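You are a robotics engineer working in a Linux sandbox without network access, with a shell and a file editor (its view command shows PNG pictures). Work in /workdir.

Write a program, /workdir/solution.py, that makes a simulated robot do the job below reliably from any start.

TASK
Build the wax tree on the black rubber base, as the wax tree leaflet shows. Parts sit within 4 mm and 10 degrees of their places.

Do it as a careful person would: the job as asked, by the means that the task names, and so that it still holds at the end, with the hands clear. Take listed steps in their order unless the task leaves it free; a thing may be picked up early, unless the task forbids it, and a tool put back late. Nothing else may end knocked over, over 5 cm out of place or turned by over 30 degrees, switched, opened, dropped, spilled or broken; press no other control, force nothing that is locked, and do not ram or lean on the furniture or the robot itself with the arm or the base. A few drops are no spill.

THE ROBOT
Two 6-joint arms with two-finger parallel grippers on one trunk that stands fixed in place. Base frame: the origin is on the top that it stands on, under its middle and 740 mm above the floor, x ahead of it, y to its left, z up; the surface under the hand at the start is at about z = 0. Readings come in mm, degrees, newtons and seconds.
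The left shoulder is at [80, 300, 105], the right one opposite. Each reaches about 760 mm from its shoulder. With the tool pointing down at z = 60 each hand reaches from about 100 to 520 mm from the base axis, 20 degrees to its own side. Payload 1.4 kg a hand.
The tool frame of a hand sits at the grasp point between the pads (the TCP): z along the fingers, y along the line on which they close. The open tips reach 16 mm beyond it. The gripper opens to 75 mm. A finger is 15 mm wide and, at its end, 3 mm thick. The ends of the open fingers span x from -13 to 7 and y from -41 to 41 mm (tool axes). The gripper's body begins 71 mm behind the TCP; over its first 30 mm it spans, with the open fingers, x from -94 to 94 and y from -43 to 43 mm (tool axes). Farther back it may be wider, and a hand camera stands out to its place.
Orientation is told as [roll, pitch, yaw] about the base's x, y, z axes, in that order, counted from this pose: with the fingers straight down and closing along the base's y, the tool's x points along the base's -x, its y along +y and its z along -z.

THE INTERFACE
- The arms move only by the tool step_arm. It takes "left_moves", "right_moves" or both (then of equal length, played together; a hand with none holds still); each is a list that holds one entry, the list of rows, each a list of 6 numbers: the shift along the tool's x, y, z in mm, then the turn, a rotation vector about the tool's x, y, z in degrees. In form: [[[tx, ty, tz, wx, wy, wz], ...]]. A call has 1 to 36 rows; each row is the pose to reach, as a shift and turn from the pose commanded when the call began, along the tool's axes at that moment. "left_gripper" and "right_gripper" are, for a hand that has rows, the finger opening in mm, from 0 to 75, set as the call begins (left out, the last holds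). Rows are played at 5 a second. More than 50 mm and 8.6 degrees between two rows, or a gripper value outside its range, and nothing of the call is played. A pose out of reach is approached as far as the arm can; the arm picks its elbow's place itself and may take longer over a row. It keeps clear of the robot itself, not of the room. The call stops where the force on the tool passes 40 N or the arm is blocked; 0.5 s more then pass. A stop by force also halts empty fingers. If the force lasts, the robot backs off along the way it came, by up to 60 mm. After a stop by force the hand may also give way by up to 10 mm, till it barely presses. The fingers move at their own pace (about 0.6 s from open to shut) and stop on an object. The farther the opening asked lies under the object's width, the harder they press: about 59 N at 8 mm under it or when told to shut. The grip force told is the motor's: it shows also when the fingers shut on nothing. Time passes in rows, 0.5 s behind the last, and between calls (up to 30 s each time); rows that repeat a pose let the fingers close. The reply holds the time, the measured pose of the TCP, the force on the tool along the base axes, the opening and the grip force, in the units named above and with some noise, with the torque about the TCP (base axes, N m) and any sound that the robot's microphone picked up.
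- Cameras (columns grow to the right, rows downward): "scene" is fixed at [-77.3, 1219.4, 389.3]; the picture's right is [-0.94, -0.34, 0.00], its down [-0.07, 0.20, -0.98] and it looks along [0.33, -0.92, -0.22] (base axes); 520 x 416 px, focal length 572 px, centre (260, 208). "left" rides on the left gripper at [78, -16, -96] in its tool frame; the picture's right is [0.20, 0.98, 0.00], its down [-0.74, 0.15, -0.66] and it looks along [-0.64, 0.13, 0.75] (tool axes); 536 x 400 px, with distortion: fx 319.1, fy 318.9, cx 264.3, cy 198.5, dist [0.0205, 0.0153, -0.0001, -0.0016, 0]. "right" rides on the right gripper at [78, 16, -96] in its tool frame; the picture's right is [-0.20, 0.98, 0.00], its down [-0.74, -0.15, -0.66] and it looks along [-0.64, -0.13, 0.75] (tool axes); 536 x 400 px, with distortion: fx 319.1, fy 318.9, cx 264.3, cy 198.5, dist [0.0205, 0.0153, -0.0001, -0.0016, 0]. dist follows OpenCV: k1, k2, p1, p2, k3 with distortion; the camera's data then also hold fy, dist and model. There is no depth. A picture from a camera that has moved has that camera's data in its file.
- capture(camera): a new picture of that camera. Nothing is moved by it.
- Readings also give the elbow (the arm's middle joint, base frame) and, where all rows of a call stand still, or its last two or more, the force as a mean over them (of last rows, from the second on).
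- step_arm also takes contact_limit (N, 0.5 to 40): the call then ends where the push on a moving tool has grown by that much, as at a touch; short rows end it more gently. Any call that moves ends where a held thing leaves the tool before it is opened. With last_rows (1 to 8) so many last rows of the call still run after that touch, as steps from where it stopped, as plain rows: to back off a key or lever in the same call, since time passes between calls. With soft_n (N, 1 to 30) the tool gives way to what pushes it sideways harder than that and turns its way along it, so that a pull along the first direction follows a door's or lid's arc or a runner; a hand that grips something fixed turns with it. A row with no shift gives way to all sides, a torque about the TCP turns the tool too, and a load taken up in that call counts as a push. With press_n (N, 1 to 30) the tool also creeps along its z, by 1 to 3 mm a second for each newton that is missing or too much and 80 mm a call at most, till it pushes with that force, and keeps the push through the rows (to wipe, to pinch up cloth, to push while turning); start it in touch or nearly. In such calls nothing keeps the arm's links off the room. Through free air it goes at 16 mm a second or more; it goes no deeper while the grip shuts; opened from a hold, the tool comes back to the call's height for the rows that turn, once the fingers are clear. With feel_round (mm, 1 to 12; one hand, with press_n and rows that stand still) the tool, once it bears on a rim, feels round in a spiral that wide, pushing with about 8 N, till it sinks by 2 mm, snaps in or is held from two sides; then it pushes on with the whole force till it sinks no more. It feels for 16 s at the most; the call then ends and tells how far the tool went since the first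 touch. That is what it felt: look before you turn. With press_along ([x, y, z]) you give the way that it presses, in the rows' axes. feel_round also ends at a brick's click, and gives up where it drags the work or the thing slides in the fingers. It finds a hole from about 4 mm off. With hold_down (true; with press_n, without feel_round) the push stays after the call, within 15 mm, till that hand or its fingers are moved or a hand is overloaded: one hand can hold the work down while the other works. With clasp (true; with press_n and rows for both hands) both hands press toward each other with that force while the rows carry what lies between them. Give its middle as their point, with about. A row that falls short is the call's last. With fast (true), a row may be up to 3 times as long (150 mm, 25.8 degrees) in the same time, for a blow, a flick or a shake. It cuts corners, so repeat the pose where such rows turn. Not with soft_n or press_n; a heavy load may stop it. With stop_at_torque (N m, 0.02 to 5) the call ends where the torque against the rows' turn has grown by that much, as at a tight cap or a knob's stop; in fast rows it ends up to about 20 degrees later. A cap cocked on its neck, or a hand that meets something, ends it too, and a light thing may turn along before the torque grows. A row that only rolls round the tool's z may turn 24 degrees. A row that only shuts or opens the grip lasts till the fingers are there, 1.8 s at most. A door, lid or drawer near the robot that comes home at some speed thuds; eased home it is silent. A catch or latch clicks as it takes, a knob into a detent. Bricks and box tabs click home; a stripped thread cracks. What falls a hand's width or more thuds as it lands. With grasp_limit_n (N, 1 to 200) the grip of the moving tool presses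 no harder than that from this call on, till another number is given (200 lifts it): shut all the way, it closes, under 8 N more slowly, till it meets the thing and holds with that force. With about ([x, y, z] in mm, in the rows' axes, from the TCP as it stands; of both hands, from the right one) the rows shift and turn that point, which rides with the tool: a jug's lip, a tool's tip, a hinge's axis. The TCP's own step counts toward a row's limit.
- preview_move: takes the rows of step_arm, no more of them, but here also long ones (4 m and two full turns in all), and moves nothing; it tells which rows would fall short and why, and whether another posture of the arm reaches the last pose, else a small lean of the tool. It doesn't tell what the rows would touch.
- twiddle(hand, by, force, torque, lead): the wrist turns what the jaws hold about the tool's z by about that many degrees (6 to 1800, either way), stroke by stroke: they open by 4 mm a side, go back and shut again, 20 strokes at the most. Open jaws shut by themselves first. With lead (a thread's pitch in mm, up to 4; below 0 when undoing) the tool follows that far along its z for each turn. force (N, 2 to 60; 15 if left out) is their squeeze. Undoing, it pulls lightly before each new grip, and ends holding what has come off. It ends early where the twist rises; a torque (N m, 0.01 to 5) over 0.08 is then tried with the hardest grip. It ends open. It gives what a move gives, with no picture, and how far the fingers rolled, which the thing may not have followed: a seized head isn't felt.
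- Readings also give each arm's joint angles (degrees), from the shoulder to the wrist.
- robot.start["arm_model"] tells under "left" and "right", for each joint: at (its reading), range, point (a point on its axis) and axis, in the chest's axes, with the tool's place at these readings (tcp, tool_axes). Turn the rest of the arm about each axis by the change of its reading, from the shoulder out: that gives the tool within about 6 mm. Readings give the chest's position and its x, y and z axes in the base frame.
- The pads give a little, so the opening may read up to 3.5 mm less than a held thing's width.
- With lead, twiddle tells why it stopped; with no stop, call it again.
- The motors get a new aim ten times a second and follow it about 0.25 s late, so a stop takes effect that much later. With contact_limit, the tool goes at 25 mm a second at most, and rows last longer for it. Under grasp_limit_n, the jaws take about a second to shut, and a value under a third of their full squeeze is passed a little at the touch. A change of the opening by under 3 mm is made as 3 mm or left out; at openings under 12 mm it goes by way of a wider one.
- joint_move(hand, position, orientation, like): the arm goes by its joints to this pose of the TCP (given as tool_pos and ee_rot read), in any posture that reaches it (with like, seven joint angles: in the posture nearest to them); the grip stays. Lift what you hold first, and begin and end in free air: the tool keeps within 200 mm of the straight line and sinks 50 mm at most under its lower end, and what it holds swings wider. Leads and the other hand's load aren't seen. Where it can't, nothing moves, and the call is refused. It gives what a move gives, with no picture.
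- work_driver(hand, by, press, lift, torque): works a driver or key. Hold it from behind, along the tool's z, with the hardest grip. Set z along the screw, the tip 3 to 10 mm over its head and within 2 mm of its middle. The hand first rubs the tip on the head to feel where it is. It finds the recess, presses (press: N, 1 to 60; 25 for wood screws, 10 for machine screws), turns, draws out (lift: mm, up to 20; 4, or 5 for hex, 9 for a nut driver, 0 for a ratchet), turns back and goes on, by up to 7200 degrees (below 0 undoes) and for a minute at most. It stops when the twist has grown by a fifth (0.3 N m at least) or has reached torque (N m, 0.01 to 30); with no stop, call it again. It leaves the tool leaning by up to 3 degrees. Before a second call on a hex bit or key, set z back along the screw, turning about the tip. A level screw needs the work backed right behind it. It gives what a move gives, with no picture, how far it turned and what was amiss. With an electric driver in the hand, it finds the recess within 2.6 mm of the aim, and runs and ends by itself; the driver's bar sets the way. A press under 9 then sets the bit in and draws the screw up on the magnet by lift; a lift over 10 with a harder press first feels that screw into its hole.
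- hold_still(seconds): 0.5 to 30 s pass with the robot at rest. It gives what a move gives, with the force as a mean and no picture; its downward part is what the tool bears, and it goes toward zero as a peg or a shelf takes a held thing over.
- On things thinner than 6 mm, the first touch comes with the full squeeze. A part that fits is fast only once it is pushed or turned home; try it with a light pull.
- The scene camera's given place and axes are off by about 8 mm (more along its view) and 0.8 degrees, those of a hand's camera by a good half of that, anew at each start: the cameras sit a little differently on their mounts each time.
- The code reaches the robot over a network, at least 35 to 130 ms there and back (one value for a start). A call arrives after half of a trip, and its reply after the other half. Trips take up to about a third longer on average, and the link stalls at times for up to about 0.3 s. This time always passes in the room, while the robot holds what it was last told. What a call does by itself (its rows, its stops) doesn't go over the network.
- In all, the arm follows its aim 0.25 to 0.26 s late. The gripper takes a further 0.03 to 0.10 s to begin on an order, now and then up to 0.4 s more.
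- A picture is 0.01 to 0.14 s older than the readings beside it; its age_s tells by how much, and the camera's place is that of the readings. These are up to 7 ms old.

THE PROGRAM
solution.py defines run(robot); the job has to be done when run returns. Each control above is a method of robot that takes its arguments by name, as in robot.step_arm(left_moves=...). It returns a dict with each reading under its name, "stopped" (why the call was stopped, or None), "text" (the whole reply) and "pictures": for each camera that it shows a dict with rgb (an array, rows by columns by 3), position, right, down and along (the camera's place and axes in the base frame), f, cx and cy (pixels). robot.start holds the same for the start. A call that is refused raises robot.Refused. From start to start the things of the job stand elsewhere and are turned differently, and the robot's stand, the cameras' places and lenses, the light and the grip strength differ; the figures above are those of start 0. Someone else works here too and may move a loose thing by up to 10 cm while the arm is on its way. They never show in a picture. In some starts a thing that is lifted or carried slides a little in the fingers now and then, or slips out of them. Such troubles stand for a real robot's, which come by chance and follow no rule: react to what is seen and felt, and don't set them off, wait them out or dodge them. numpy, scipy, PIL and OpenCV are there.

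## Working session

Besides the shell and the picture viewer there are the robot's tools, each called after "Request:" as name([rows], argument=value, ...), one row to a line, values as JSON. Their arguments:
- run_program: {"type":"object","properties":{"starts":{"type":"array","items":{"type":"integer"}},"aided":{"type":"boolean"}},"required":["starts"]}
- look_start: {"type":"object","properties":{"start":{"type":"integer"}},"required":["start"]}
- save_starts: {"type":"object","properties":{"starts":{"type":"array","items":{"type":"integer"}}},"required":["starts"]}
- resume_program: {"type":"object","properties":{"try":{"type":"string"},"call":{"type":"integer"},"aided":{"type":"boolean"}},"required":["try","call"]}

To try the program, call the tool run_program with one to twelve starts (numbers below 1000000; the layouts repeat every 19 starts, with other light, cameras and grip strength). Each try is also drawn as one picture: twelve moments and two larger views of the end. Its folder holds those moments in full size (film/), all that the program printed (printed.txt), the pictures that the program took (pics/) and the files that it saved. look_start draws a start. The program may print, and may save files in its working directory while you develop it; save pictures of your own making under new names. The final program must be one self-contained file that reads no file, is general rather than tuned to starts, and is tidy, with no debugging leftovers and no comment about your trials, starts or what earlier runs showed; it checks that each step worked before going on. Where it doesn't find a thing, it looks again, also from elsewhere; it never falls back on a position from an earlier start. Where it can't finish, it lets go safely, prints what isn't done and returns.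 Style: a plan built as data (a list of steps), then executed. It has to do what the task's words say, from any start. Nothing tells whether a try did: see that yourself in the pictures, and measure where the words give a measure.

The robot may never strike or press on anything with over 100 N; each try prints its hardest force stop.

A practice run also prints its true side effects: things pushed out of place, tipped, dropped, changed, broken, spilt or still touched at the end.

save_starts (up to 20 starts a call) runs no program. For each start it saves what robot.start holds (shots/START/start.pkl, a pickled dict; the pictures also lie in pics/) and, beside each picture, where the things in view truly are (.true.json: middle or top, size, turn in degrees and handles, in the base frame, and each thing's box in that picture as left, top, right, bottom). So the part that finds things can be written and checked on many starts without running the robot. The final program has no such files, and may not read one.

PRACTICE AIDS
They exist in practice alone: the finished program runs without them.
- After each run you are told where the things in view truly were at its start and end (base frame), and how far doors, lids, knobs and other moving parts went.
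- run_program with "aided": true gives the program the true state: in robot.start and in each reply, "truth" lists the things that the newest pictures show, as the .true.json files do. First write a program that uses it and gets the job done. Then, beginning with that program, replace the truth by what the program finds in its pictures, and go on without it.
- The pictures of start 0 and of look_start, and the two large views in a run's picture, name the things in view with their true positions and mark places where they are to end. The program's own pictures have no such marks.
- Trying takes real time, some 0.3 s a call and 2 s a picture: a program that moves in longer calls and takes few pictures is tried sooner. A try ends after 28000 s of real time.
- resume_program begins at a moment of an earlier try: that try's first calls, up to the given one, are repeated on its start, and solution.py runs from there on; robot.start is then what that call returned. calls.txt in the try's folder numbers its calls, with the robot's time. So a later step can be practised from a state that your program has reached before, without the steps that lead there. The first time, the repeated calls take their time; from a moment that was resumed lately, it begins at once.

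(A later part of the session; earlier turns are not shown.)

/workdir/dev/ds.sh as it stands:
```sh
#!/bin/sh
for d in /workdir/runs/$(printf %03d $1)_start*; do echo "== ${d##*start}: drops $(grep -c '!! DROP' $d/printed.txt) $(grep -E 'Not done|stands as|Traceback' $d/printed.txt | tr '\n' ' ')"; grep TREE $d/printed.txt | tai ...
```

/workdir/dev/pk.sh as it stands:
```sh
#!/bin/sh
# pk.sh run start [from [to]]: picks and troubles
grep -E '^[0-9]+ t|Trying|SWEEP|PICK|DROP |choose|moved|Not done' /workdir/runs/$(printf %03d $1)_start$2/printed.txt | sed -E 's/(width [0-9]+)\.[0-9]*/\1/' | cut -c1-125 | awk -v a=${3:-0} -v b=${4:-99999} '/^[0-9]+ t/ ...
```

Request:
run_program(starts=[170,171,172,173,174,175,176,177,178,179,180,142], aided=true)

```text
start 170: the program ran to its end; ended at 1658 s after 1390 calls; force stops 0; side effects: none; picture: runs/082_start170/film.png
truly, at the start (base frame, mm): rubber sprue base middle [381.0, -15.0, 13.0], turned 25.0 degrees; wax runner wheel middle [204.0, 234.0, 29.0], turned -70.0 degrees; wax ring pattern middle [280.0, -227.0, 24.0], turned -84.0 degrees; wax ring pattern middle [326.0, -222.0, 24.0], turned -84.0 degrees; wax ring pattern middle [372.0, -217.0, 24.0], turned -84.0 degrees; wax ring pattern middle [418.0, -212.0, 24.0], turned -84.0 degrees; wax ring pattern middle [463.0, -207.0, 24.0], turned -84.0 degrees; wax runner wheel middle [382.0, 280.0, 29.0], turned -87.0 degrees; wax crescent pattern middle [275.0, -177.0, 20.0], turned -84.0 degrees; wax crescent pattern middle [321.0, -172.0, 20.0], turned -84.0 degrees; wax crescent pattern middle [366.0, -167.0, 20.0], turned -84.0 degrees; wax crescent pattern middle [412.0, -162.0, 20.0], turned -84.0 degrees; wax crescent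 pattern middle [458.0, -157.0, 20.0], turned -84.0 degrees; wax runner wheel middle [550.0, 281.0, 29.0], turned 168.0 degrees; wax drop pattern middle [237.0, 114.0, 24.0], turned -86.0 degrees; wax star pattern middle [195.0, -190.0, 24.0], turned 72.0 degrees
truly, at the end (base frame, mm): rubber sprue base middle [381.0, -15.0, 13.0], turned 25.0 degrees; wax sprue button middle [381.0, -15.0, 28.0], turned -25.0 degrees; wax runner wheel middle [381.0, -12.0, 112.0], turned 180.0 degrees; wax ring pattern middle [410.0, -6.0, 60.0], turned -71.0 degrees; wax ring pattern middle [381.0, 16.0, 60.0], turned 180.0 degrees; wax ring pattern middle [352.0, -5.0, 60.0], turned 70.0 degrees; wax ring pattern middle [399.0, -41.0, 60.0], turned -139.0 degrees; wax ring pattern middle [362.0, -39.0, 60.0], turned -40.0 degrees; wax runner wheel middle [381.0, -13.0, 66.0], turned -179.0 degrees; wax crescent pattern middle [381.0, 15.0, 102.0], turned 179.0 degrees; wax crescent pattern middle [399.0, -40.0, 102.0], turned -143.0 degrees; wax crescent pattern middle [351.0, -6.0, 102.0], turned -108.0 degrees; wax runner wheel middle [383.0, -15.0, 158.0], turned 110.0 degrees; wax drop pattern middle [399.0, -39.0, 151.0], turned -138.0 degrees; wax drop pattern middle [411.0, -7.0, 151.0], turned -67.0 degrees; wax drop pattern middle [350.0, -6.0, 151.0], turned -108.0 degrees

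start 171: the program ran to its end; ended at 1217 s after 1078 calls; force stops 0; side effects: none; picture: runs/082_start171/film.png
truly, at the start (base frame, mm): rubber sprue base middle [385.0, 41.0, 13.0], turned 142.0 degrees; wax sprue button middle [147.0, 178.0, 21.0], turned -57.0 degrees; wax runner wheel middle [281.0, 267.0, 29.0], turned -57.0 degrees; wax ring pattern middle [292.0, -172.0, 24.0], turned -96.0 degrees; wax ring pattern middle [338.0, -177.0, 24.0], turned -96.0 degrees; wax ring pattern middle [384.0, -181.0, 24.0], turned -96.0 degrees; wax ring pattern middle [430.0, -186.0, 24.0], turned -96.0 degrees; wax ring pattern middle [475.0, -190.0, 24.0], turned -96.0 degrees; wax runner wheel middle [416.0, 433.0, 29.0], turned -86.0 degrees; wax crescent pattern middle [297.0, -122.0, 20.0], turned -96.0 degrees; wax crescent pattern middle [343.0, -127.0, 20.0], turned -96.0 degrees; wax crescent pattern middle [389.0, -132.0, 20.0], turned -96.0 degrees; wax crescent pattern middle [435.0, -136.0, 20.0], turned -96.0 degrees; wax crescent pattern middle [480.0, -141.0, 20.0], turned -96.0 degrees; wax runner wheel middle [419.0, 335.0, 29.0], turned -81.0 degrees; wax drop pattern middle [244.0, 166.0, 24.0], turned -87.0 degrees
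truly, at the end (base frame, mm): rubber sprue base middle [385.0, 41.0, 13.0], turned 142.0 degrees; wax runner wheel middle [383.0, 38.0, 66.0], turned -32.0 degrees; wax ring pattern middle [406.0, 16.0, 60.0], turned -140.0 degrees; wax ring pattern middle [355.0, 46.0, 60.0], turned 76.0 degrees; wax ring pattern middle [370.0, 13.0, 60.0], turned -34.0 degrees; wax runner wheel middle [384.0, 44.0, 158.0], turned -174.0 degrees; wax crescent pattern middle [367.0, 15.0, 102.0], turned 148.0 degrees; wax crescent pattern middle [405.0, 18.0, 102.0], turned -138.0 degrees; wax crescent pattern middle [354.0, 50.0, 102.0], turned -100.0 degrees; wax runner wheel middle [382.0, 41.0, 112.0], turned -104.0 degrees; wax drop pattern middle [406.0, 16.0, 151.0], turned -137.0 degrees; wax drop pattern middle [414.0, 52.0, 151.0], turned -67.0 degrees; wax drop pattern middle [355.0, 46.0, 151.0], turned -103.0 degrees; wax drop pattern middle [367.0, 13.0, 151.0], turned -28.0 degrees; wax drop pattern middle [383.0, 71.0, 151.0], turned 1.0 degrees; wax star pattern middle [385.0, 41.0, 199.0], turned 148.0 degrees

start 172: the program ran to its end; ended at 1377 s after 1202 calls; force stops 0; side effects: none; picture: runs/082_start172/film.png
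truly, at the start (base frame, mm): rubber sprue base middle [365.0, 10.0, 13.0], turned -90.0 degrees; wax sprue button middle [408.0, 95.0, 21.0], turned 163.0 degrees; wax runner wheel middle [198.0, 305.0, 29.0], turned -34.0 degrees; wax ring pattern middle [182.0, -194.0, 24.0], turned -82.0 degrees; wax ring pattern middle [228.0, -188.0, 24.0], turned -82.0 degrees; wax ring pattern middle [273.0, -182.0, 24.0], turned -82.0 degrees; wax ring pattern middle [319.0, -176.0, 24.0], turned -82.0 degrees; wax ring pattern middle [364.0, -170.0, 24.0], turned -82.0 degrees; wax runner wheel middle [154.0, 172.0, 29.0], turned -49.0 degrees; wax crescent pattern middle [175.0, -145.0, 20.0], turned -82.0 degrees; wax crescent pattern middle [221.0, -138.0, 20.0], turned -82.0 degrees; wax crescent pattern middle [267.0, -132.0, 20.0], turned -82.0 degrees; wax crescent pattern middle [312.0, -126.0, 20.0], turned -82.0 degrees; wax crescent pattern middle [358.0, -120.0, 20.0], turned -82.0 degrees; wax runner wheel middle [327.0, 329.0, 29.0], turned 153.0 degrees; wax drop pattern middle [258.0, 176.0, 24.0], turned -94.0 degrees
truly, at the end (base frame, mm): rubber sprue base middle [365.0, 10.0, 13.0], turned -90.0 degrees; wax sprue button middle [365.0, 10.0, 28.0], turned 139.0 degrees; wax runner wheel middle [367.0, 11.0, 112.0], turned 114.0 degrees; wax ring pattern middle [334.0, 15.0, 60.0], turned 78.0 degrees; wax ring pattern middle [393.0, 22.0, 60.0], turned -64.0 degrees; wax ring pattern middle [361.0, 41.0, 60.0], turned 10.0 degrees; wax ring pattern middle [351.0, -18.0, 60.0], turned 147.0 degrees; wax runner wheel middle [364.0, 13.0, 158.0], turned -174.0 degrees; wax crescent pattern middle [392.0, 23.0, 102.0], turned -66.0 degrees;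 wax crescent pattern middle [349.0, -17.0, 102.0], turned 150.0 degrees; wax crescent pattern middle [361.0, 42.0, 102.0], turned -174.0 degrees; wax crescent pattern middle [385.0, -13.0, 102.0], turned -133.0 degrees; wax crescent pattern middle [334.0, 16.0, 102.0], turned -102.0 degrees; wax runner wheel middle [366.0, 8.0, 66.0], turned 43.0 degrees; wax drop pattern middle [386.0, -11.0, 151.0], turned -133.0 degrees; wax drop pattern middle [393.0, 23.0, 151.0], turned -66.0 degrees

start 173: the program ran to its end; ended at 1537 s after 1197 calls; force stops 0; side effects: none; picture: runs/082_start173/film.png
truly, at the start (base frame, mm): rubber sprue base middle [375.0, 365.0, 13.0], turned 49.0 degrees; wax sprue button middle [103.0, 146.0, 21.0], turned 23.0 degrees; wax runner wheel middle [120.0, 492.0, 29.0], turned 6.0 degrees; wax ring pattern middle [282.0, 132.0, 24.0], turned -83.0 degrees; wax ring pattern middle [327.0, 137.0, 24.0], turned -83.0 degrees; wax ring pattern middle [373.0, 143.0, 24.0], turned -83.0 degrees; wax ring pattern middle [419.0, 148.0, 24.0], turned -83.0 degrees; wax ring pattern middle [464.0, 153.0, 24.0], turned -83.0 degrees; wax runner wheel middle [295.0, 592.0, 29.0], turned -88.0 degrees; wax crescent pattern middle [276.0, 182.0, 20.0], turned -83.0 degrees; wax crescent pattern middle [322.0, 187.0, 20.0], turned -83.0 degrees; wax crescent pattern middle [367.0, 192.0, 20.0], turned -83.0 degrees; wax crescent pattern middle [413.0, 198.0, 20.0], turned -83.0 degrees; wax crescent pattern middle [459.0, 203.0, 20.0], turned -83.0 degrees; wax runner wheel middle [416.0, 628.0, 29.0], turned -83.0 degrees; wax drop pattern middle [283.0, 492.0, 24.0], turned -90.0 degrees
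truly, at the end (base frame, mm): rubber sprue base middle [375.0, 365.0, 13.0], turned 49.0 degrees; wax sprue button middle [375.0, 365.0, 28.0], turned 66.0 degrees; wax runner wheel middle [375.0, 362.0, 66.0], turned 8.0 degrees; wax ring pattern middle [347.0, 351.0, 60.0], turned -63.0 degrees; wax ring pattern middle [380.0, 335.0, 60.0], turned 9.0 degrees; wax ring pattern middle [406.0, 360.0, 60.0], turned 85.0 degrees; wax ring pattern middle [387.0, 393.0, 60.0], turned -23.0 degrees; wax ring pattern middle [355.0, 388.0, 60.0], turned 40.0 degrees; wax runner wheel middle [373.0, 367.0, 112.0], turned -136.0 degrees; wax crescent pattern middle [405.0, 359.0, 102.0], turned 79.0 degrees; wax crescent pattern middle [389.0, 392.0, 102.0], turned 151.0 degrees; wax crescent pattern middle [347.0, 351.0, 102.0], turned -65.0 degrees; wax crescent pattern middle [353.0, 387.0, 102.0], turned 47.0 degrees; wax crescent pattern middle [379.0, 334.0, 102.0], turned 11.0 degrees; wax runner wheel middle [373.0, 367.0, 158.0], turned -134.0 degrees; wax drop pattern middle [389.0, 393.0, 151.0], turned 152.0 degrees

start 174: the program ran to its end; ended at 1502 s after 1265 calls; force stops 0; side effects: none; picture: runs/082_start174/film.png
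truly, at the start (base frame, mm): rubber sprue base middle [374.0, -38.0, 13.0], turned -166.0 degrees; wax sprue button middle [156.0, -22.0, 21.0], turned -140.0 degrees; wax runner wheel middle [168.0, 272.0, 29.0], turned -138.0 degrees; wax ring pattern middle [209.0, -282.0, 24.0], turned -82.0 degrees; wax ring pattern middle [254.0, -275.0, 24.0], turned -82.0 degrees; wax ring pattern middle [300.0, -269.0, 24.0], turned -82.0 degrees; wax ring pattern middle [345.0, -262.0, 24.0], turned -82.0 degrees; wax ring pattern middle [391.0, -255.0, 24.0], turned -82.0 degrees; wax runner wheel middle [371.0, 263.0, 29.0], turned 75.0 degrees; wax crescent pattern middle [201.0, -233.0, 20.0], turned -82.0 degrees; wax crescent pattern middle [247.0, -226.0, 20.0], turned -82.0 degrees; wax crescent pattern middle [292.0, -219.0, 20.0], turned -82.0 degrees; wax crescent pattern middle [338.0, -212.0, 20.0], turned -82.0 degrees; wax crescent pattern middle [383.0, -206.0, 20.0], turned -82.0 degrees; wax runner wheel middle [535.0, 275.0, 29.0], turned -109.0 degrees; wax drop pattern middle [169.0, 88.0, 24.0], turned -92.0 degrees
truly, at the end (base frame, mm): rubber sprue base middle [374.0, -38.0, 13.0], turned -166.0 degrees; wax runner wheel middle [377.0, -37.0, 158.0], turned 107.0 degrees; wax ring pattern middle [355.0, -62.0, 60.0], turned -37.0 degrees; wax ring pattern middle [345.0, -27.0, 60.0], turned -112.0 degrees; wax ring pattern middle [392.0, -63.0, 60.0], turned 35.0 degrees; wax runner wheel middle [377.0, -37.0, 66.0], turned 106.0 degrees; wax crescent pattern middle [345.0, -26.0, 102.0], turned -110.0 degrees; wax crescent pattern middle [404.0, -30.0, 102.0], turned -73.0 degrees; wax crescent pattern middle [391.0, -64.0, 102.0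], turned -150.0 degrees; wax runner wheel middle [375.0, -34.0, 112.0], turned 176.0 degrees; wax drop pattern middle [345.0, -27.0, 151.0], turned 74.0 degrees; wax drop pattern middle [392.0, -63.0, 151.0], turned -146.0 degrees; wax drop pattern middle [404.0, -28.0, 151.0], turned -75.0 degrees; wax drop pattern middle [355.0, -62.0, 151.0], turned -37.0 degrees; wax drop pattern middle [375.0, -7.0, 151.0], turned -1.0 degrees; wax star pattern middle [374.0, -38.0, 199.0], turned -145.0 degrees

start 175: the program ran to its end; ended at 2726 s after 1772 calls; force stops 0; side effects: none; picture: runs/082_start175/film.png
truly, at the start (base frame, mm): rubber sprue base middle [373.0, 230.0, 13.0], turned 76.0 degrees; wax sprue button middle [322.0, 585.0, 21.0], turned 32.0 degrees; wax runner wheel middle [32.0, 469.0, 29.0], turned -107.0 degrees; wax ring pattern middle [247.0, 29.0, 24.0], turned -82.0 degrees; wax ring pattern middle [293.0, 35.0, 24.0], turned -82.0 degrees; wax ring pattern middle [339.0, 42.0, 24.0], turned -82.0 degrees; wax ring pattern middle [384.0, 48.0, 24.0], turned -82.0 degrees; wax ring pattern middle [430.0, 54.0, 24.0], turned -82.0 degrees; wax runner wheel middle [312.0, 513.0, 29.0], turned -99.0 degrees; wax crescent pattern middle [241.0, 79.0, 20.0], turned -82.0 degrees; wax crescent pattern middle [286.0, 85.0, 20.0], turned -82.0 degrees; wax crescent pattern middle [332.0, 91.0, 20.0], turned -82.0 degrees; wax crescent pattern middle [377.0, 97.0, 20.0], turned -82.0 degrees; wax crescent pattern middle [423.0, 104.0, 20.0], turned -82.0 degrees; wax runner wheel middle [449.0, 561.0, 29.0], turned 12.0 degrees; wax drop pattern middle [165.0, 403.0, 24.0], turned -100.0 degrees
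truly, at the end (base frame, mm): rubber sprue base middle [374.0, 230.0, 13.0], turned 76.0 degrees; wax runner wheel middle [376.0, 229.0, 112.0], turned 67.0 degrees; wax ring pattern middle [393.0, 254.0, 60.0], turned -44.0 degrees; wax ring pattern middle [370.0, 200.0, 60.0], turned -8.0 degrees; wax ring pattern middle [404.0, 221.0, 60.0], turned -112.0 degrees; wax ring pattern middle [343.0, 222.0, 60.0], turned -71.0 degrees; wax ring pattern middle [358.0, 258.0, 60.0], turned 41.0 degrees; wax runner wheel middle [372.0, 233.0, 66.0], turned -147.0 degrees; wax crescent pattern middle [402.0, 218.0, 102.0], turned 68.0 degrees; wax crescent pattern middle [395.0, 254.0, 102.0], turned -37.0 degrees; wax crescent pattern middle [370.0, 200.0, 102.0], turned -9.0 degrees; wax crescent pattern middle [344.0, 223.0, 102.0], turned -78.0 degrees; wax crescent pattern middle [357.0, 257.0, 102.0], turned 34.0 degrees; wax runner wheel middle [374.0, 228.0, 158.0], turned -5.0 degrees; wax drop pattern middle [110.0, 320.0, 7.0], turned -127.0 degrees; wax drop pattern middle [358.0, 258.0, 151.0], turned -150.0 degrees

start 176: the program ran to its end; ended at 1283 s after 1169 calls; force stops 0; side effects: none; picture: runs/082_start176/film.png
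truly, at the start (base frame, mm): rubber sprue base middle [339.0, -26.0, 13.0], turned 97.0 degrees; wax sprue button middle [128.0, -169.0, 21.0], turned 70.0 degrees; wax ring pattern middle [257.0, -242.0, 24.0], turned -90.0 degrees; wax ring pattern middle [303.0, -242.0, 24.0], turned -90.0 degrees; wax ring pattern middle [349.0, -242.0, 24.0], turned -90.0 degrees; wax ring pattern middle [395.0, -242.0, 24.0], turned -90.0 degrees; wax ring pattern middle [441.0, -243.0, 24.0], turned -90.0 degrees; wax runner wheel middle [285.0, 278.0, 29.0], turned -67.0 degrees; wax crescent pattern middle [258.0, -192.0, 20.0], turned -90.0 degrees; wax crescent pattern middle [304.0, -192.0, 20.0], turned -90.0 degrees; wax crescent pattern middle [350.0, -192.0, 20.0], turned -90.0 degrees; wax crescent pattern middle [396.0, -192.0, 20.0], turned -90.0 degrees; wax crescent pattern middle [442.0, -193.0, 20.0], turned -90.0 degrees; wax runner wheel middle [489.0, 296.0, 29.0], turned -104.0 degrees; wax drop pattern middle [387.0, 128.0, 24.0], turned -89.0 degrees; wax drop pattern middle [433.0, 128.0, 24.0], turned -89.0 degrees
truly, at the end (base frame, mm): rubber sprue base middle [339.0, -26.0, 13.0], turned 97.0 degrees; wax sprue button middle [339.0, -26.0, 28.0], turned 148.0 degrees; wax runner wheel middle [336.0, -28.0, 158.0], turned -36.0 degrees; wax ring pattern middle [340.0, 6.0, 60.0], turned -176.0 degrees; wax ring pattern middle [369.0, -15.0, 60.0], turned -74.0 degrees; wax ring pattern middle [321.0, -50.0, 60.0], turned 143.0 degrees; wax ring pattern middle [309.0, -16.0, 60.0], turned -112.0 degrees; wax runner wheel middle [337.0, -28.0, 66.0], turned -36.0 degrees; wax crescent pattern middle [340.0, 6.0, 102.0], turned -180.0 degrees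; wax crescent pattern middle [367.0, -16.0, 102.0], turned -70.0 degrees; wax crescent pattern middle [319.0, -51.0, 102.0], turned 142.0 degrees; wax crescent pattern middle [309.0, -16.0, 102.0], turned -108.0 degrees; wax runner wheel middle [338.0, -23.0, 112.0], turned 179.0 degrees; wax drop pattern middle [368.0, -18.0, 151.0], turned -76.0 degrees; wax drop pattern middle [322.0, -52.0, 151.0], turned -37.0 degrees; wax drop pattern middle [310.0, -15.0, 151.0], turned -110.0 degrees

start 177: the program ran to its end; ended at 1585 s after 1208 calls; force stops 0; side effects: none; picture: runs/082_start177/film.png
truly, at the start (base frame, mm): rubber sprue base middle [356.0, 237.0, 13.0], turned -124.0 degrees; wax runner wheel middle [128.0, 481.0, 29.0], turned 130.0 degrees; wax ring pattern middle [170.0, 29.0, 24.0], turned -80.0 degrees; wax ring pattern middle [216.0, 37.0, 24.0], turned -80.0 degrees; wax ring pattern middle [261.0, 45.0, 24.0], turned -80.0 degrees; wax ring pattern middle [306.0, 53.0, 24.0], turned -80.0 degrees; wax ring pattern middle [352.0, 61.0, 24.0], turned -80.0 degrees; wax runner wheel middle [345.0, 567.0, 29.0], turned -156.0 degrees; wax crescent pattern middle [162.0, 79.0, 20.0], turned -80.0 degrees; wax crescent pattern middle [207.0, 87.0, 20.0], turned -80.0 degrees; wax crescent pattern middle [253.0, 94.0, 20.0], turned -80.0 degrees; wax crescent pattern middle [298.0, 102.0, 20.0], turned -80.0 degrees; wax crescent pattern middle [343.0, 110.0, 20.0], turned -80.0 degrees; wax runner wheel middle [476.0, 535.0, 29.0], turned -129.0 degrees; wax drop pattern middle [273.0, 380.0, 24.0], turned -93.0 degrees; wax drop pattern middle [319.0, 378.0, 24.0], turned -93.0 degrees
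truly, at the end (base frame, mm): rubber sprue base middle [356.0, 237.0, 13.0], turned -124.0 degrees; wax runner wheel middle [358.0, 237.0, 66.0], turned 98.0 degrees; wax ring pattern middle [386.0, 241.0, 60.0], turned -84.0 degrees; wax ring pattern middle [333.0, 215.0, 60.0], turned -43.0 degrees; wax ring pattern middle [370.0, 211.0, 60.0], turned 30.0 degrees; wax ring pattern middle [328.0, 251.0, 60.0], turned 64.0 degrees; wax runner wheel middle [356.0, 240.0, 112.0], turned 173.0 degrees; wax crescent pattern middle [335.0, 214.0, 102.0], turned -43.0 degrees; wax crescent pattern middle [359.0, 268.0, 102.0], turned -6.0 degrees; wax crescent pattern middle [386.0, 243.0, 102.0], turned -81.0 degrees; wax crescent pattern middle [371.0, 210.0, 102.0], turned 32.0 degrees; wax crescent pattern middle [327.0, 250.0, 102.0], turned 68.0 degrees; wax runner wheel middle [356.0, 240.0, 158.0], turned 169.0 degrees; wax drop pattern middle [328.0, 250.0, 151.0], turned -115.0 degrees; wax drop pattern middle [386.0, 241.0, 151.0], turned 96.0 degrees; wax drop pattern middle [333.0, 216.0, 151.0], turned -49.0 degrees

start 178: the program ran to its end; ended at 2029 s after 1602 calls; force stops 0; side effects: none; picture: runs/082_start178/film.png
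truly, at the start (base frame, mm): rubber sprue base middle [290.0, 70.0, 13.0], turned -90.0 degrees; wax sprue button middle [155.0, 200.0, 21.0], turned 169.0 degrees; wax runner wheel middle [215.0, 347.0, 29.0], turned 37.0 degrees; wax ring pattern middle [200.0, -142.0, 24.0], turned -72.0 degrees; wax ring pattern middle [244.0, -128.0, 24.0], turned -72.0 degrees; wax ring pattern middle [288.0, -114.0, 24.0], turned -72.0 degrees; wax ring pattern middle [331.0, -101.0, 24.0], turned -72.0 degrees; wax ring pattern middle [375.0, -87.0, 24.0], turned -72.0 degrees; wax runner wheel middle [400.0, 88.0, 29.0], turned -83.0 degrees; wax crescent pattern middle [185.0, -94.0, 20.0], turned -72.0 degrees; wax crescent pattern middle [229.0, -81.0, 20.0], turned -72.0 degrees; wax crescent pattern middle [273.0, -67.0, 20.0], turned -72.0 degrees; wax crescent pattern middle [316.0, -53.0, 20.0], turned -72.0 degrees; wax crescent pattern middle [360.0, -39.0, 20.0], turned -72.0 degrees; wax runner wheel middle [476.0, 370.0, 29.0], turned -112.0 degrees; wax drop pattern middle [217.0, 230.0, 24.0], turned -100.0 degrees
truly, at the end (base frame, mm): rubber sprue base middle [289.0, 71.0, 13.0], turned -89.0 degrees; wax runner wheel middle [292.0, 70.0, 66.0], turned 66.0 degrees; wax ring pattern middle [289.0, 41.0, 60.0], turned 179.0 degrees; wax ring pattern middle [261.0, 65.0, 60.0], turned -91.0 degrees; wax runner wheel middle [287.0, 70.0, 112.0], turned -75.0 degrees; wax crescent pattern middle [274.0, 97.0, 102.0], turned 31.0 degrees; wax crescent pattern middle [288.0, 40.0, 102.0], turned 177.0 degrees; wax crescent pattern middle [319.0, 59.0, 102.0], turned -111.0 degrees; wax crescent pattern middle [310.0, 94.0, 102.0], turned 136.0 degrees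; wax crescent pattern middle [260.0, 63.0, 102.0], turned -80.0 degrees; wax runner wheel middle [289.0, 73.0, 158.0], turned -151.0 degrees; wax drop pattern middle [288.0, 41.0, 151.0], turned -6.0 degrees; wax drop pattern middle [319.0, 60.0, 151.0], turned -111.0 degrees; wax drop pattern middle [260.0, 65.0, 151.0], turned 101.0 degrees; wax drop pattern middle [275.0, 98.0, 151.0], turned 27.0 degrees; wax drop pattern middle [313.0, 92.0, 151.0], turned -39.0 degrees

start 179: the program ran to its end; ended at 1416 s after 1089 calls; force stops 0; side effects: none; picture: runs/082_start179/film.png
truly, at the start (base frame, mm): rubber sprue base middle [377.0, 256.0, 13.0], turned 135.0 degrees; wax sprue button middle [214.0, 349.0, 21.0], turned -143.0 degrees; wax runner wheel middle [358.0, 563.0, 29.0], turned -80.0 degrees; wax ring pattern middle [130.0, 64.0, 24.0], turned -101.0 degrees; wax ring pattern middle [175.0, 56.0, 24.0], turned -101.0 degrees; wax ring pattern middle [220.0, 48.0, 24.0], turned -101.0 degrees; wax ring pattern middle [265.0, 39.0, 24.0], turned -101.0 degrees; wax ring pattern middle [311.0, 31.0, 24.0], turned -101.0 degrees; wax runner wheel middle [140.0, 556.0, 29.0], turned -177.0 degrees; wax crescent pattern middle [139.0, 114.0, 20.0], turned -101.0 degrees; wax crescent pattern middle [184.0, 105.0, 20.0], turned -101.0 degrees; wax crescent pattern middle [229.0, 97.0, 20.0], turned -101.0 degrees; wax crescent pattern middle [275.0, 88.0, 20.0], turned -101.0 degrees; wax crescent pattern middle [320.0, 80.0, 20.0], turned -101.0 degrees; wax runner wheel middle [497.0, 541.0, 29.0], turned -14.0 degrees; wax drop pattern middle [260.0, 413.0, 24.0], turned -89.0 degrees
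truly, at the end (base frame, mm): rubber sprue base middle [377.0, 256.0, 13.0], turned 135.0 degrees; wax sprue button middle [376.0, 256.0, 28.0], turned 137.0 degrees; wax runner wheel middle [375.0, 259.0, 112.0], turned -154.0 degrees; wax ring pattern middle [372.0, 224.0, 60.0], turned -14.0 degrees; wax ring pattern middle [398.0, 279.0, 60.0], turned -46.0 degrees; wax ring pattern middle [404.0, 242.0, 60.0], turned 63.0 degrees; wax ring pattern middle [345.0, 250.0, 60.0], turned -86.0 degrees; wax ring pattern middle [362.0, 284.0, 60.0], turned 27.0 degrees; wax runner wheel middle [379.0, 255.0, 66.0], turned 62.0 degrees; wax crescent pattern middle [362.0, 284.0, 102.0], turned 26.0 degrees; wax crescent pattern middle [345.0, 252.0, 102.0], turned -82.0 degrees; wax crescent pattern middle [404.0, 241.0, 102.0], turned 65.0 degrees; wax crescent pattern middle [398.0, 278.0, 102.0], turned 135.0 degrees; wax crescent pattern middle [371.0, 226.0, 102.0], turned -11.0 degrees; wax runner wheel middle [374.0, 256.0, 158.0], turned -83.0 degrees; wax drop pattern middle [403.0, 241.0, 151.0], turned -121.0 degrees

start 180: the program ran to its end; ended at 1738 s after 1332 calls; force stops 0; side effects: none; picture: runs/082_start180/film.png
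truly, at the start (base frame, mm): rubber sprue base middle [349.0, 256.0, 13.0], turned 74.0 degrees; wax sprue button middle [271.0, 239.0, 9.0], turned -104.0 degrees; wax ring pattern middle [271.0, 60.0, 24.0], turned -90.0 degrees; wax ring pattern middle [317.0, 60.0, 24.0], turned -90.0 degrees; wax ring pattern middle [363.0, 61.0, 24.0], turned -90.0 degrees; wax ring pattern middle [409.0, 61.0, 24.0], turned -90.0 degrees; wax ring pattern middle [455.0, 61.0, 24.0], turned -90.0 degrees; wax runner wheel middle [250.0, 499.0, 29.0], turned -46.0 degrees; wax crescent pattern middle [271.0, 110.0, 20.0], turned -90.0 degrees; wax crescent pattern middle [317.0, 110.0, 20.0], turned -90.0 degrees; wax crescent pattern middle [363.0, 111.0, 20.0], turned -90.0 degrees; wax crescent pattern middle [409.0, 111.0, 20.0], turned -90.0 degrees; wax crescent pattern middle [455.0, 111.0, 20.0], turned -90.0 degrees; wax runner wheel middle [413.0, 585.0, 29.0], turned 151.0 degrees; wax drop pattern middle [248.0, 388.0, 24.0], turned -83.0 degrees; wax drop pattern middle [294.0, 393.0, 24.0], turned -83.0 degrees
truly, at the end (base frame, mm): rubber sprue base middle [349.0, 256.0, 13.0], turned 74.0 degrees; wax sprue button middle [349.0, 256.0, 28.0], turned -36.0 degrees; wax runner wheel middle [348.0, 253.0, 112.0], turned -10.0 degrees; wax ring pattern middle [345.0, 224.0, 60.0], turned 165.0 degrees; wax ring pattern middle [376.0, 241.0, 60.0], turned -116.0 degrees; wax ring pattern middle [336.0, 284.0, 60.0], turned 26.0 degrees; wax ring pattern middle [317.0, 254.0, 60.0], turned -78.0 degrees; wax runner wheel middle [346.0, 255.0, 66.0], turned -83.0 degrees; wax crescent pattern middle [343.0, 226.0, 102.0], turned -9.0 degrees; wax crescent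 pattern middle [318.0, 252.0, 102.0], turned -84.0 degrees; wax crescent pattern middle [376.0, 242.0, 102.0], turned 60.0 degrees; wax runner wheel middle [351.0, 258.0, 158.0], turned 133.0 degrees; wax drop pattern middle [317.0, 252.0, 151.0], turned 96.0 degrees; wax drop pattern middle [343.0, 225.0, 151.0], turned -10.0 degrees; wax drop pattern middle [371.0, 277.0, 151.0], turned -46.0 degrees; wax drop pattern middle [338.0, 284.0, 151.0], turned 21.0 degrees

start 142: the program ran to its end; ended at 1834 s after 1285 calls; force stops 0; side effects: rack bar tipped; rack bar was pushed out of place; picture: runs/082_start142/film.png
truly, at the start (base frame, mm): rubber sprue base middle [349.0, 256.0, 13.0], turned 74.0 degrees; wax sprue button middle [271.0, 239.0, 9.0], turned -104.0 degrees; wax runner wheel middle [137.0, 475.0, 29.0], turned 146.0 degrees; wax ring pattern middle [271.0, 60.0, 24.0], turned -90.0 degrees; wax ring pattern middle [317.0, 60.0, 24.0], turned -90.0 degrees; wax ring pattern middle [363.0, 61.0, 24.0], turned -90.0 degrees; wax ring pattern middle [409.0, 61.0, 24.0], turned -90.0 degrees; wax ring pattern middle [455.0, 61.0, 24.0], turned -90.0 degrees; wax runner wheel middle [250.0, 499.0, 29.0], turned -46.0 degrees; wax crescent pattern middle [271.0, 110.0, 20.0], turned -90.0 degrees; wax crescent pattern middle [317.0, 110.0, 20.0], turned -90.0 degrees; wax crescent pattern middle [363.0, 111.0, 20.0], turned -90.0 degrees; wax crescent pattern middle [409.0, 111.0, 20.0], turned -90.0 degrees; wax crescent pattern middle [455.0, 111.0, 20.0], turned -90.0 degrees; wax runner wheel middle [413.0, 585.0, 29.0], turned 151.0 degrees; wax drop pattern middle [248.0, 388.0, 24.0], turned -83.0 degrees
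truly, at the end (base frame, mm): rubber sprue base middle [349.0, 256.0, 13.0], turned 74.0 degrees; wax sprue button middle [349.0, 256.0, 28.0], turned 40.0 degrees; wax runner wheel middle [349.0, 258.0, 112.0], turned 170.0 degrees; wax ring pattern middle [379.0, 260.0, 60.0], turned -85.0 degrees; wax ring pattern middle [326.0, 234.0, 60.0], turned 129.0 degrees; wax ring pattern middle [354.0, 286.0, 60.0], turned 171.0 degrees; wax ring pattern middle [320.0, 269.0, 60.0], turned 63.0 degrees; wax runner wheel middle [346.0, 257.0, 66.0], turned -119.0 degrees; wax crescent pattern middle [379.0, 260.0, 102.0], turned 98.0 degrees; wax crescent pattern middle [321.0, 270.0, 102.0], turned 64.0 degrees; wax crescent pattern middle [326.0, 234.0, 102.0], turned -43.0 degrees; wax crescent pattern middle [354.0, 286.0, 102.0], turned -12.0 degrees; wax runner wheel middle [352.0, 256.0, 158.0], turned 97.0 degrees; wax drop pattern middle [381.0, 259.0, 151.0], turned 97.0 degrees; wax drop pattern middle [326.0, 235.0, 151.0], turned -48.0 degrees; wax drop pattern middle [361.0, 228.0, 151.0], turned 23.0 degrees
```

```bash
cd /workdir; sh dev/ds.sh 82; sh dev/pk.sh 82 142
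```

```text
== 142: drops 4 The wax tree stands as the leaflet shows it. 
TREE bu -0/0 | wh -1/0 | ri -4/0 -4/8 -2/0 +4/1 +1/6 | wh +0/0 | cr +0/0 -0/0 -2/1 +2/0 +3/0 | wh -1/0 | dr -1/0 -1/0 +1/7 +4/4 +0/0 | st +0/0
      1 Trying again: the drop is not where it should be.
      1 Trying again: the drop sticks in its hole.
== 170: drops 5 The wax tree stands as the leaflet shows it. 
TREE bu -0/0 | wh -0/0 | ri -0/7 -5/8 +4/0 +0/0 -1/0 | wh -1/0 | cr +0/0 +0/0 +1/0 -2/1 -1/0 | wh +1/0 | dr -5/3(b2.0 h-0.1) +5/5 +2/7 -1/0 -1/5 | st -0/0
      1 Trying again: the drop sits badly in the hand.
      1 Trying again: the fingers did not close on the ring.
== 171: drops 3 The wax tree stands as the leaflet shows it. 
TREE bu +0/0 | wh +1/0 | ri -1/0 -2/7 +0/0 -2/7 +0/8 | wh -1/0 | cr +0/0 +2/8 -1/2 -1/0 +3/8 | wh +2/0 | dr +0/5 +2/7 -0/5 -2/6 -3/8 | st -0/0
      1 Trying again: the crescent sits badly in the hand.
      1 Trying again: the drop sits badly in the hand.
== 172: drops 2 The wax tree stands as the leaflet shows it. 
TREE bu +0/0 | wh -2/0 | ri -2/5 -5/8 +5/7 +2/6 +2/0 | wh -1/0 | cr -1/0 -0/6 -2/1 -1/0 +4/1 | wh -1/0 | dr +5/7 +1/0 +2/0 -2/8 +1/0 | st +1/0
      2 Trying again: the ring sits badly in the hand.
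      1 Trying again: the wheel is not where it should be.
== 173: drops 4 The wax tree stands as the leaflet shows it. 
TREE bu +0/0 | wh +2/0 | ri +0/0 +5/0 +4/8 -4/8 +0/1 | wh -0/0 | cr -1/0 +2/0 -0/0 -1/2 +3/0 | wh +2/0 | dr -3/0 +1/7 -4/0 -1/0 +0/0 | st +2/0
      1 Trying again: the drop sits badly in the hand.
== 174: drops 3 The wax tree stands as the leaflet shows it. 
TREE bu +0/0 | wh -1/0 | ri +1/0 -4/7 +0/0 -2/0 +2/0 | wh -2/0 | cr +1/0 -0/0 -2/0 +2/0 +1/0 | wh +1/0 | dr +2/0 -0/0 -1/1 +1/0 -0/0 | st +1/0
      1 Trying again: the drop sits badly in the hand.
      1 Trying again: the ring sits badly in the hand.
== 175: drops 3 Not done: set the drops into the third wheel. 
TREE bu +0/0 | wh +3/0 | ri +4/1 -5/8 +0/8 -5/1 +10/7 | wh -2/0 | cr +4/8 +3/0 -1/0 -3/8 +1/0 | wh -1/0 | dr +0/0 +0/5 +0/0 -0/0 | st -0/0
      3 Trying again: no way is seen to set the drops into the third wheel.
      1 Trying again: stopped in row 8 (left hand): the held thing left the tool; the commanded pose is now the measur
      1 Trying again: the left arm does not reach that far.
      2 Trying again: the left hand does not come to rest at its goal.
      2 Trying again: the ring sits badly in the hand.
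== 176: drops 2 The wax tree stands as the leaflet shows it. 
TREE bu +0/1 | wh -2/0 | ri -1/8 -1/0 +2/8 -4/1 -0/0 | wh -1/1 | cr +1/0 -1/1 +2/0 +1/7 +1/7 | wh -0/0 | dr +0/7 -0/5 -2/7 -1/6 -2/6 | st -3/0
      1 Trying again: the drop sits badly in the hand.
      1 Trying again: the fingers did not close on the star.
      1 Trying again: the right arm fell short.
      1 Trying again: the right arm has no free way.
      1 Trying again: the wheel is not where it should be.
== 177: drops 2 The wax tree stands as the leaflet shows it. 
TREE bu -0/0 | wh -0/0 | ri +3/1 +3/7 -2/0 +0/1 +2/0 | wh +3/0 | cr +0/0 +2/1 -2/0 +1/1 +3/5 | wh -1/0 | dr -2/0 +4/7 +0/1 -4/0 +5/8 | st +1/0
      1 Trying again: stopped in row 8 (left hand): the held thing left the tool; the commanded pose is now the measur
      1 Trying again: the crescent sits badly in the hand.
      1 Trying again: the ring sits badly in the hand.
== 178: drops 3 Not done: set the rings into the first wheel. 
TREE bu +0/0 | wh +1/0 | ri +5/8 -4/8 -13/8 +4/8 -13/8 | wh +3/0 | cr +1/0 +0/0 -4/0 -1/0 -4/0 | wh -1/0 | dr +0/0 +2/7 +5/6 +5/7 -1/0 | st -0/0
      1 Trying again: stopped in row 19 (left hand): the held thing left the tool; the commanded pose is now the measu
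      1 Trying again: the fingers did not close on the crescent.
      1 Trying again: the right arm does not reach its goal.
      7 Trying again: the right arm fell short.
      1 Trying again: the ring sits badly in the hand.
== 179: drops 3 The wax tree stands as the leaflet shows it. 
TREE bu +0/0 | wh +0/0 | ri +2/1 -2/8 -4/8 +1/0 +0/6 | wh +0/0 | cr -0/0 -1/0 +3/0 +1/0 -1/0 | wh -1/0 | dr +1/0 -0/0 -2/0 +2/1 +0/1 | st +2/0
      1 Trying again: the drop sticks in its hole.
      1 Trying again: the ring sits badly in the hand.
== 180: drops 3 The wax tree stands as the leaflet shows it. 
TREE bu +0/0 | wh -2/0 | ri -5/7 +3/0 +1/0 +1/0 +5/7 | wh +0/0 | cr -0/0 -1/0 +1/0 -1/0 +4/8 | wh +0/0 | dr -1/0 -1/0 +1/3 -3/9 -0/4 | st -1/0
      1 Trying again: the drop sticks in its hole.
      1 Trying again: the fingers did not close on the ring.
      1 Trying again: the right arm has no free way.
      1 Trying again: the ring is not where it should be.
31    !! SWEEP 31 button(249.7,246.7,10.2 y76 l91.2 e4 m0) (-15, 'left', array([271., 255.,  19.]), array([271., 174.,  19.]), 2 
PICK 47 left button(253.0,175.5,9.3 y86 l90.1 e2 m0) width 19 tilt 90 55 relay
PICK 68 left button(364.2,477.5,9.1 y-154 l90.5 e4 m0) width 19 tilt 52 89 0.1
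PICK 108 left wheel(250.7,503.8,-0.0 y62 l0.0 e7 m0) width 19 tilt 20 3 3.6
PICK 149 left ring(454.0,62.6,5.0 y90 l0.0 e2 m0) width 6 tilt 30 11 0.1
PICK 193 left ring(407.4,62.5,5.1 y90 l0.2 e5 m0) width 6 tilt 25 9 0.1
PICK 236 right ring(361.7,62.2,5.1 y90 l0.1 e10 m0) width 6 tilt 45 8 0.1
263    !! DROP 263 ring edge [306.29  -9.67   7.46] 
263 Trying again: dropped on purpose. 
PICK 269 left ring(306.5,-9.4,10.5 y-21 l91.2 e2 m0) width 6 tilt 106 99 relay
PICK 300 left ring(324.9,236.3,41.0 y139 l0.4 e10 m0) width 6 tilt 40 17 5.3
PICK 341 left ring(318.9,486.9,2.9 y-155 l87.1 e2 m0) width 22 tilt 56 44 6.5
PICK 389 left ring(269.3,61.8,4.9 y90 l0.2 e7 m0) width 6 tilt 25 8 0.0
PICK 439 right ring(315.1,62.1,5.1 y90 l0.0 e13 m0) width 6 tilt 45 8 0.0
461    !! DROP 461 ring edge [136.29 -85.61   6.2 ] 
461 Trying again: dropped on purpose. 
PICK 467 left ring(136.7,-85.5,10.7 y11 l92.4 e2 m0) width 6 tilt 92 95 relay
PICK 497 left ring(324.0,236.6,41.1 y135 l3.6 e10 m0) width 6 tilt 25 13 5.0
PICK 539 left ring(320.6,480.9,2.6 y-155 l85.1 e2 m0) width 22 tilt 55 42 4.8
PICK 583 left ring(319.0,272.7,41.1 y-87 l6.0 e16 m0) width 6 tilt 16 
PICK 609 left wheel(133.1,475.0,-0.1 y38 l0.1 e6 m0) width 19 tilt 20 4 0.2
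PICK 648 left crescent(360.8,112.4,5.0 y90 l0.3 e12 m0) width 6 tilt 5 13 0.2
PICK 692 left crescent(314.6,112.1,5.0 y90 l0.5 e15 m0) width 6 tilt -0 14 0.1
PICK 733 left crescent(452.7,112.4,4.9 y90 l0.3 e9 m0) width 6 tilt 25 13 0.1
PICK 779 left crescent(406.7,112.3,4.9 y90 l0.2 e12 m0) width 6 tilt 15 13 0.0
PICK 826 right crescent(268.8,111.9,4.9 y90 l0.1 e16 m0) width 6 tilt 45 10 0.0
852    !! DROP 852 crescent edge [141.01 -87.02   6.48] 
852 Trying again: dropped on purpose. 
PICK 866 left crescent(140.6,-86.3,0.6 y-180 l67.9 e2 m0) width 6 tilt 39 24 7.6
PICK 908 left wheel(410.3,583.7,-0.1 y43 l0.1 e8 m0) width 19 tilt 30 8 0.1
926    !! DROP 926 wheel [409.89 583.28  52.56] 
926 Trying again: dropped on purpose. 
PICK 936 left wheel(410.3,584.5,0.0 y42 l0.1 e2 m0) width 19 tilt 30 8 0.2
PICK 976 left drop(246.1,389.7,5.1 y97 l0.2 e12 m0) width 6 tilt 30 20 0.1
PICK 1017 left drop(429.0,410.5,5.1 y98 l0.1 e10 m0) width 6 tilt 30 12 0.1
PICK 1061 left drop(337.6,400.0,5.0 y97 l0.3 e14 m0) width 6 tilt 20 11 0.0
PICK 1106 left drop(383.3,405.3,5.0 y97 l0.2 e13 m0) width 6 tilt 20 11 0.0
PICK 1149 left drop(291.8,394.7,5.0 y97 l0.1 e16 m0) width 6 tilt -45 11 0.0
1166 Trying again: the drop sticks in its hole. 
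PICK 1175 left drop(293.2,395.1,5.7 y98 l1.0 e17 m0) width 6 tilt 15 13 0.0
PICK 1216 left drop(352.7,289.5,132.8 y175 l2.8 e16 m0) width 6 tilt 41 
1223 Trying again: the drop is not where it should be. 
PICK 1231 left star(189.3,-3.1,0.1 y52 l0.2 e8 m0) width 7 tilt 30 6 0.0
```

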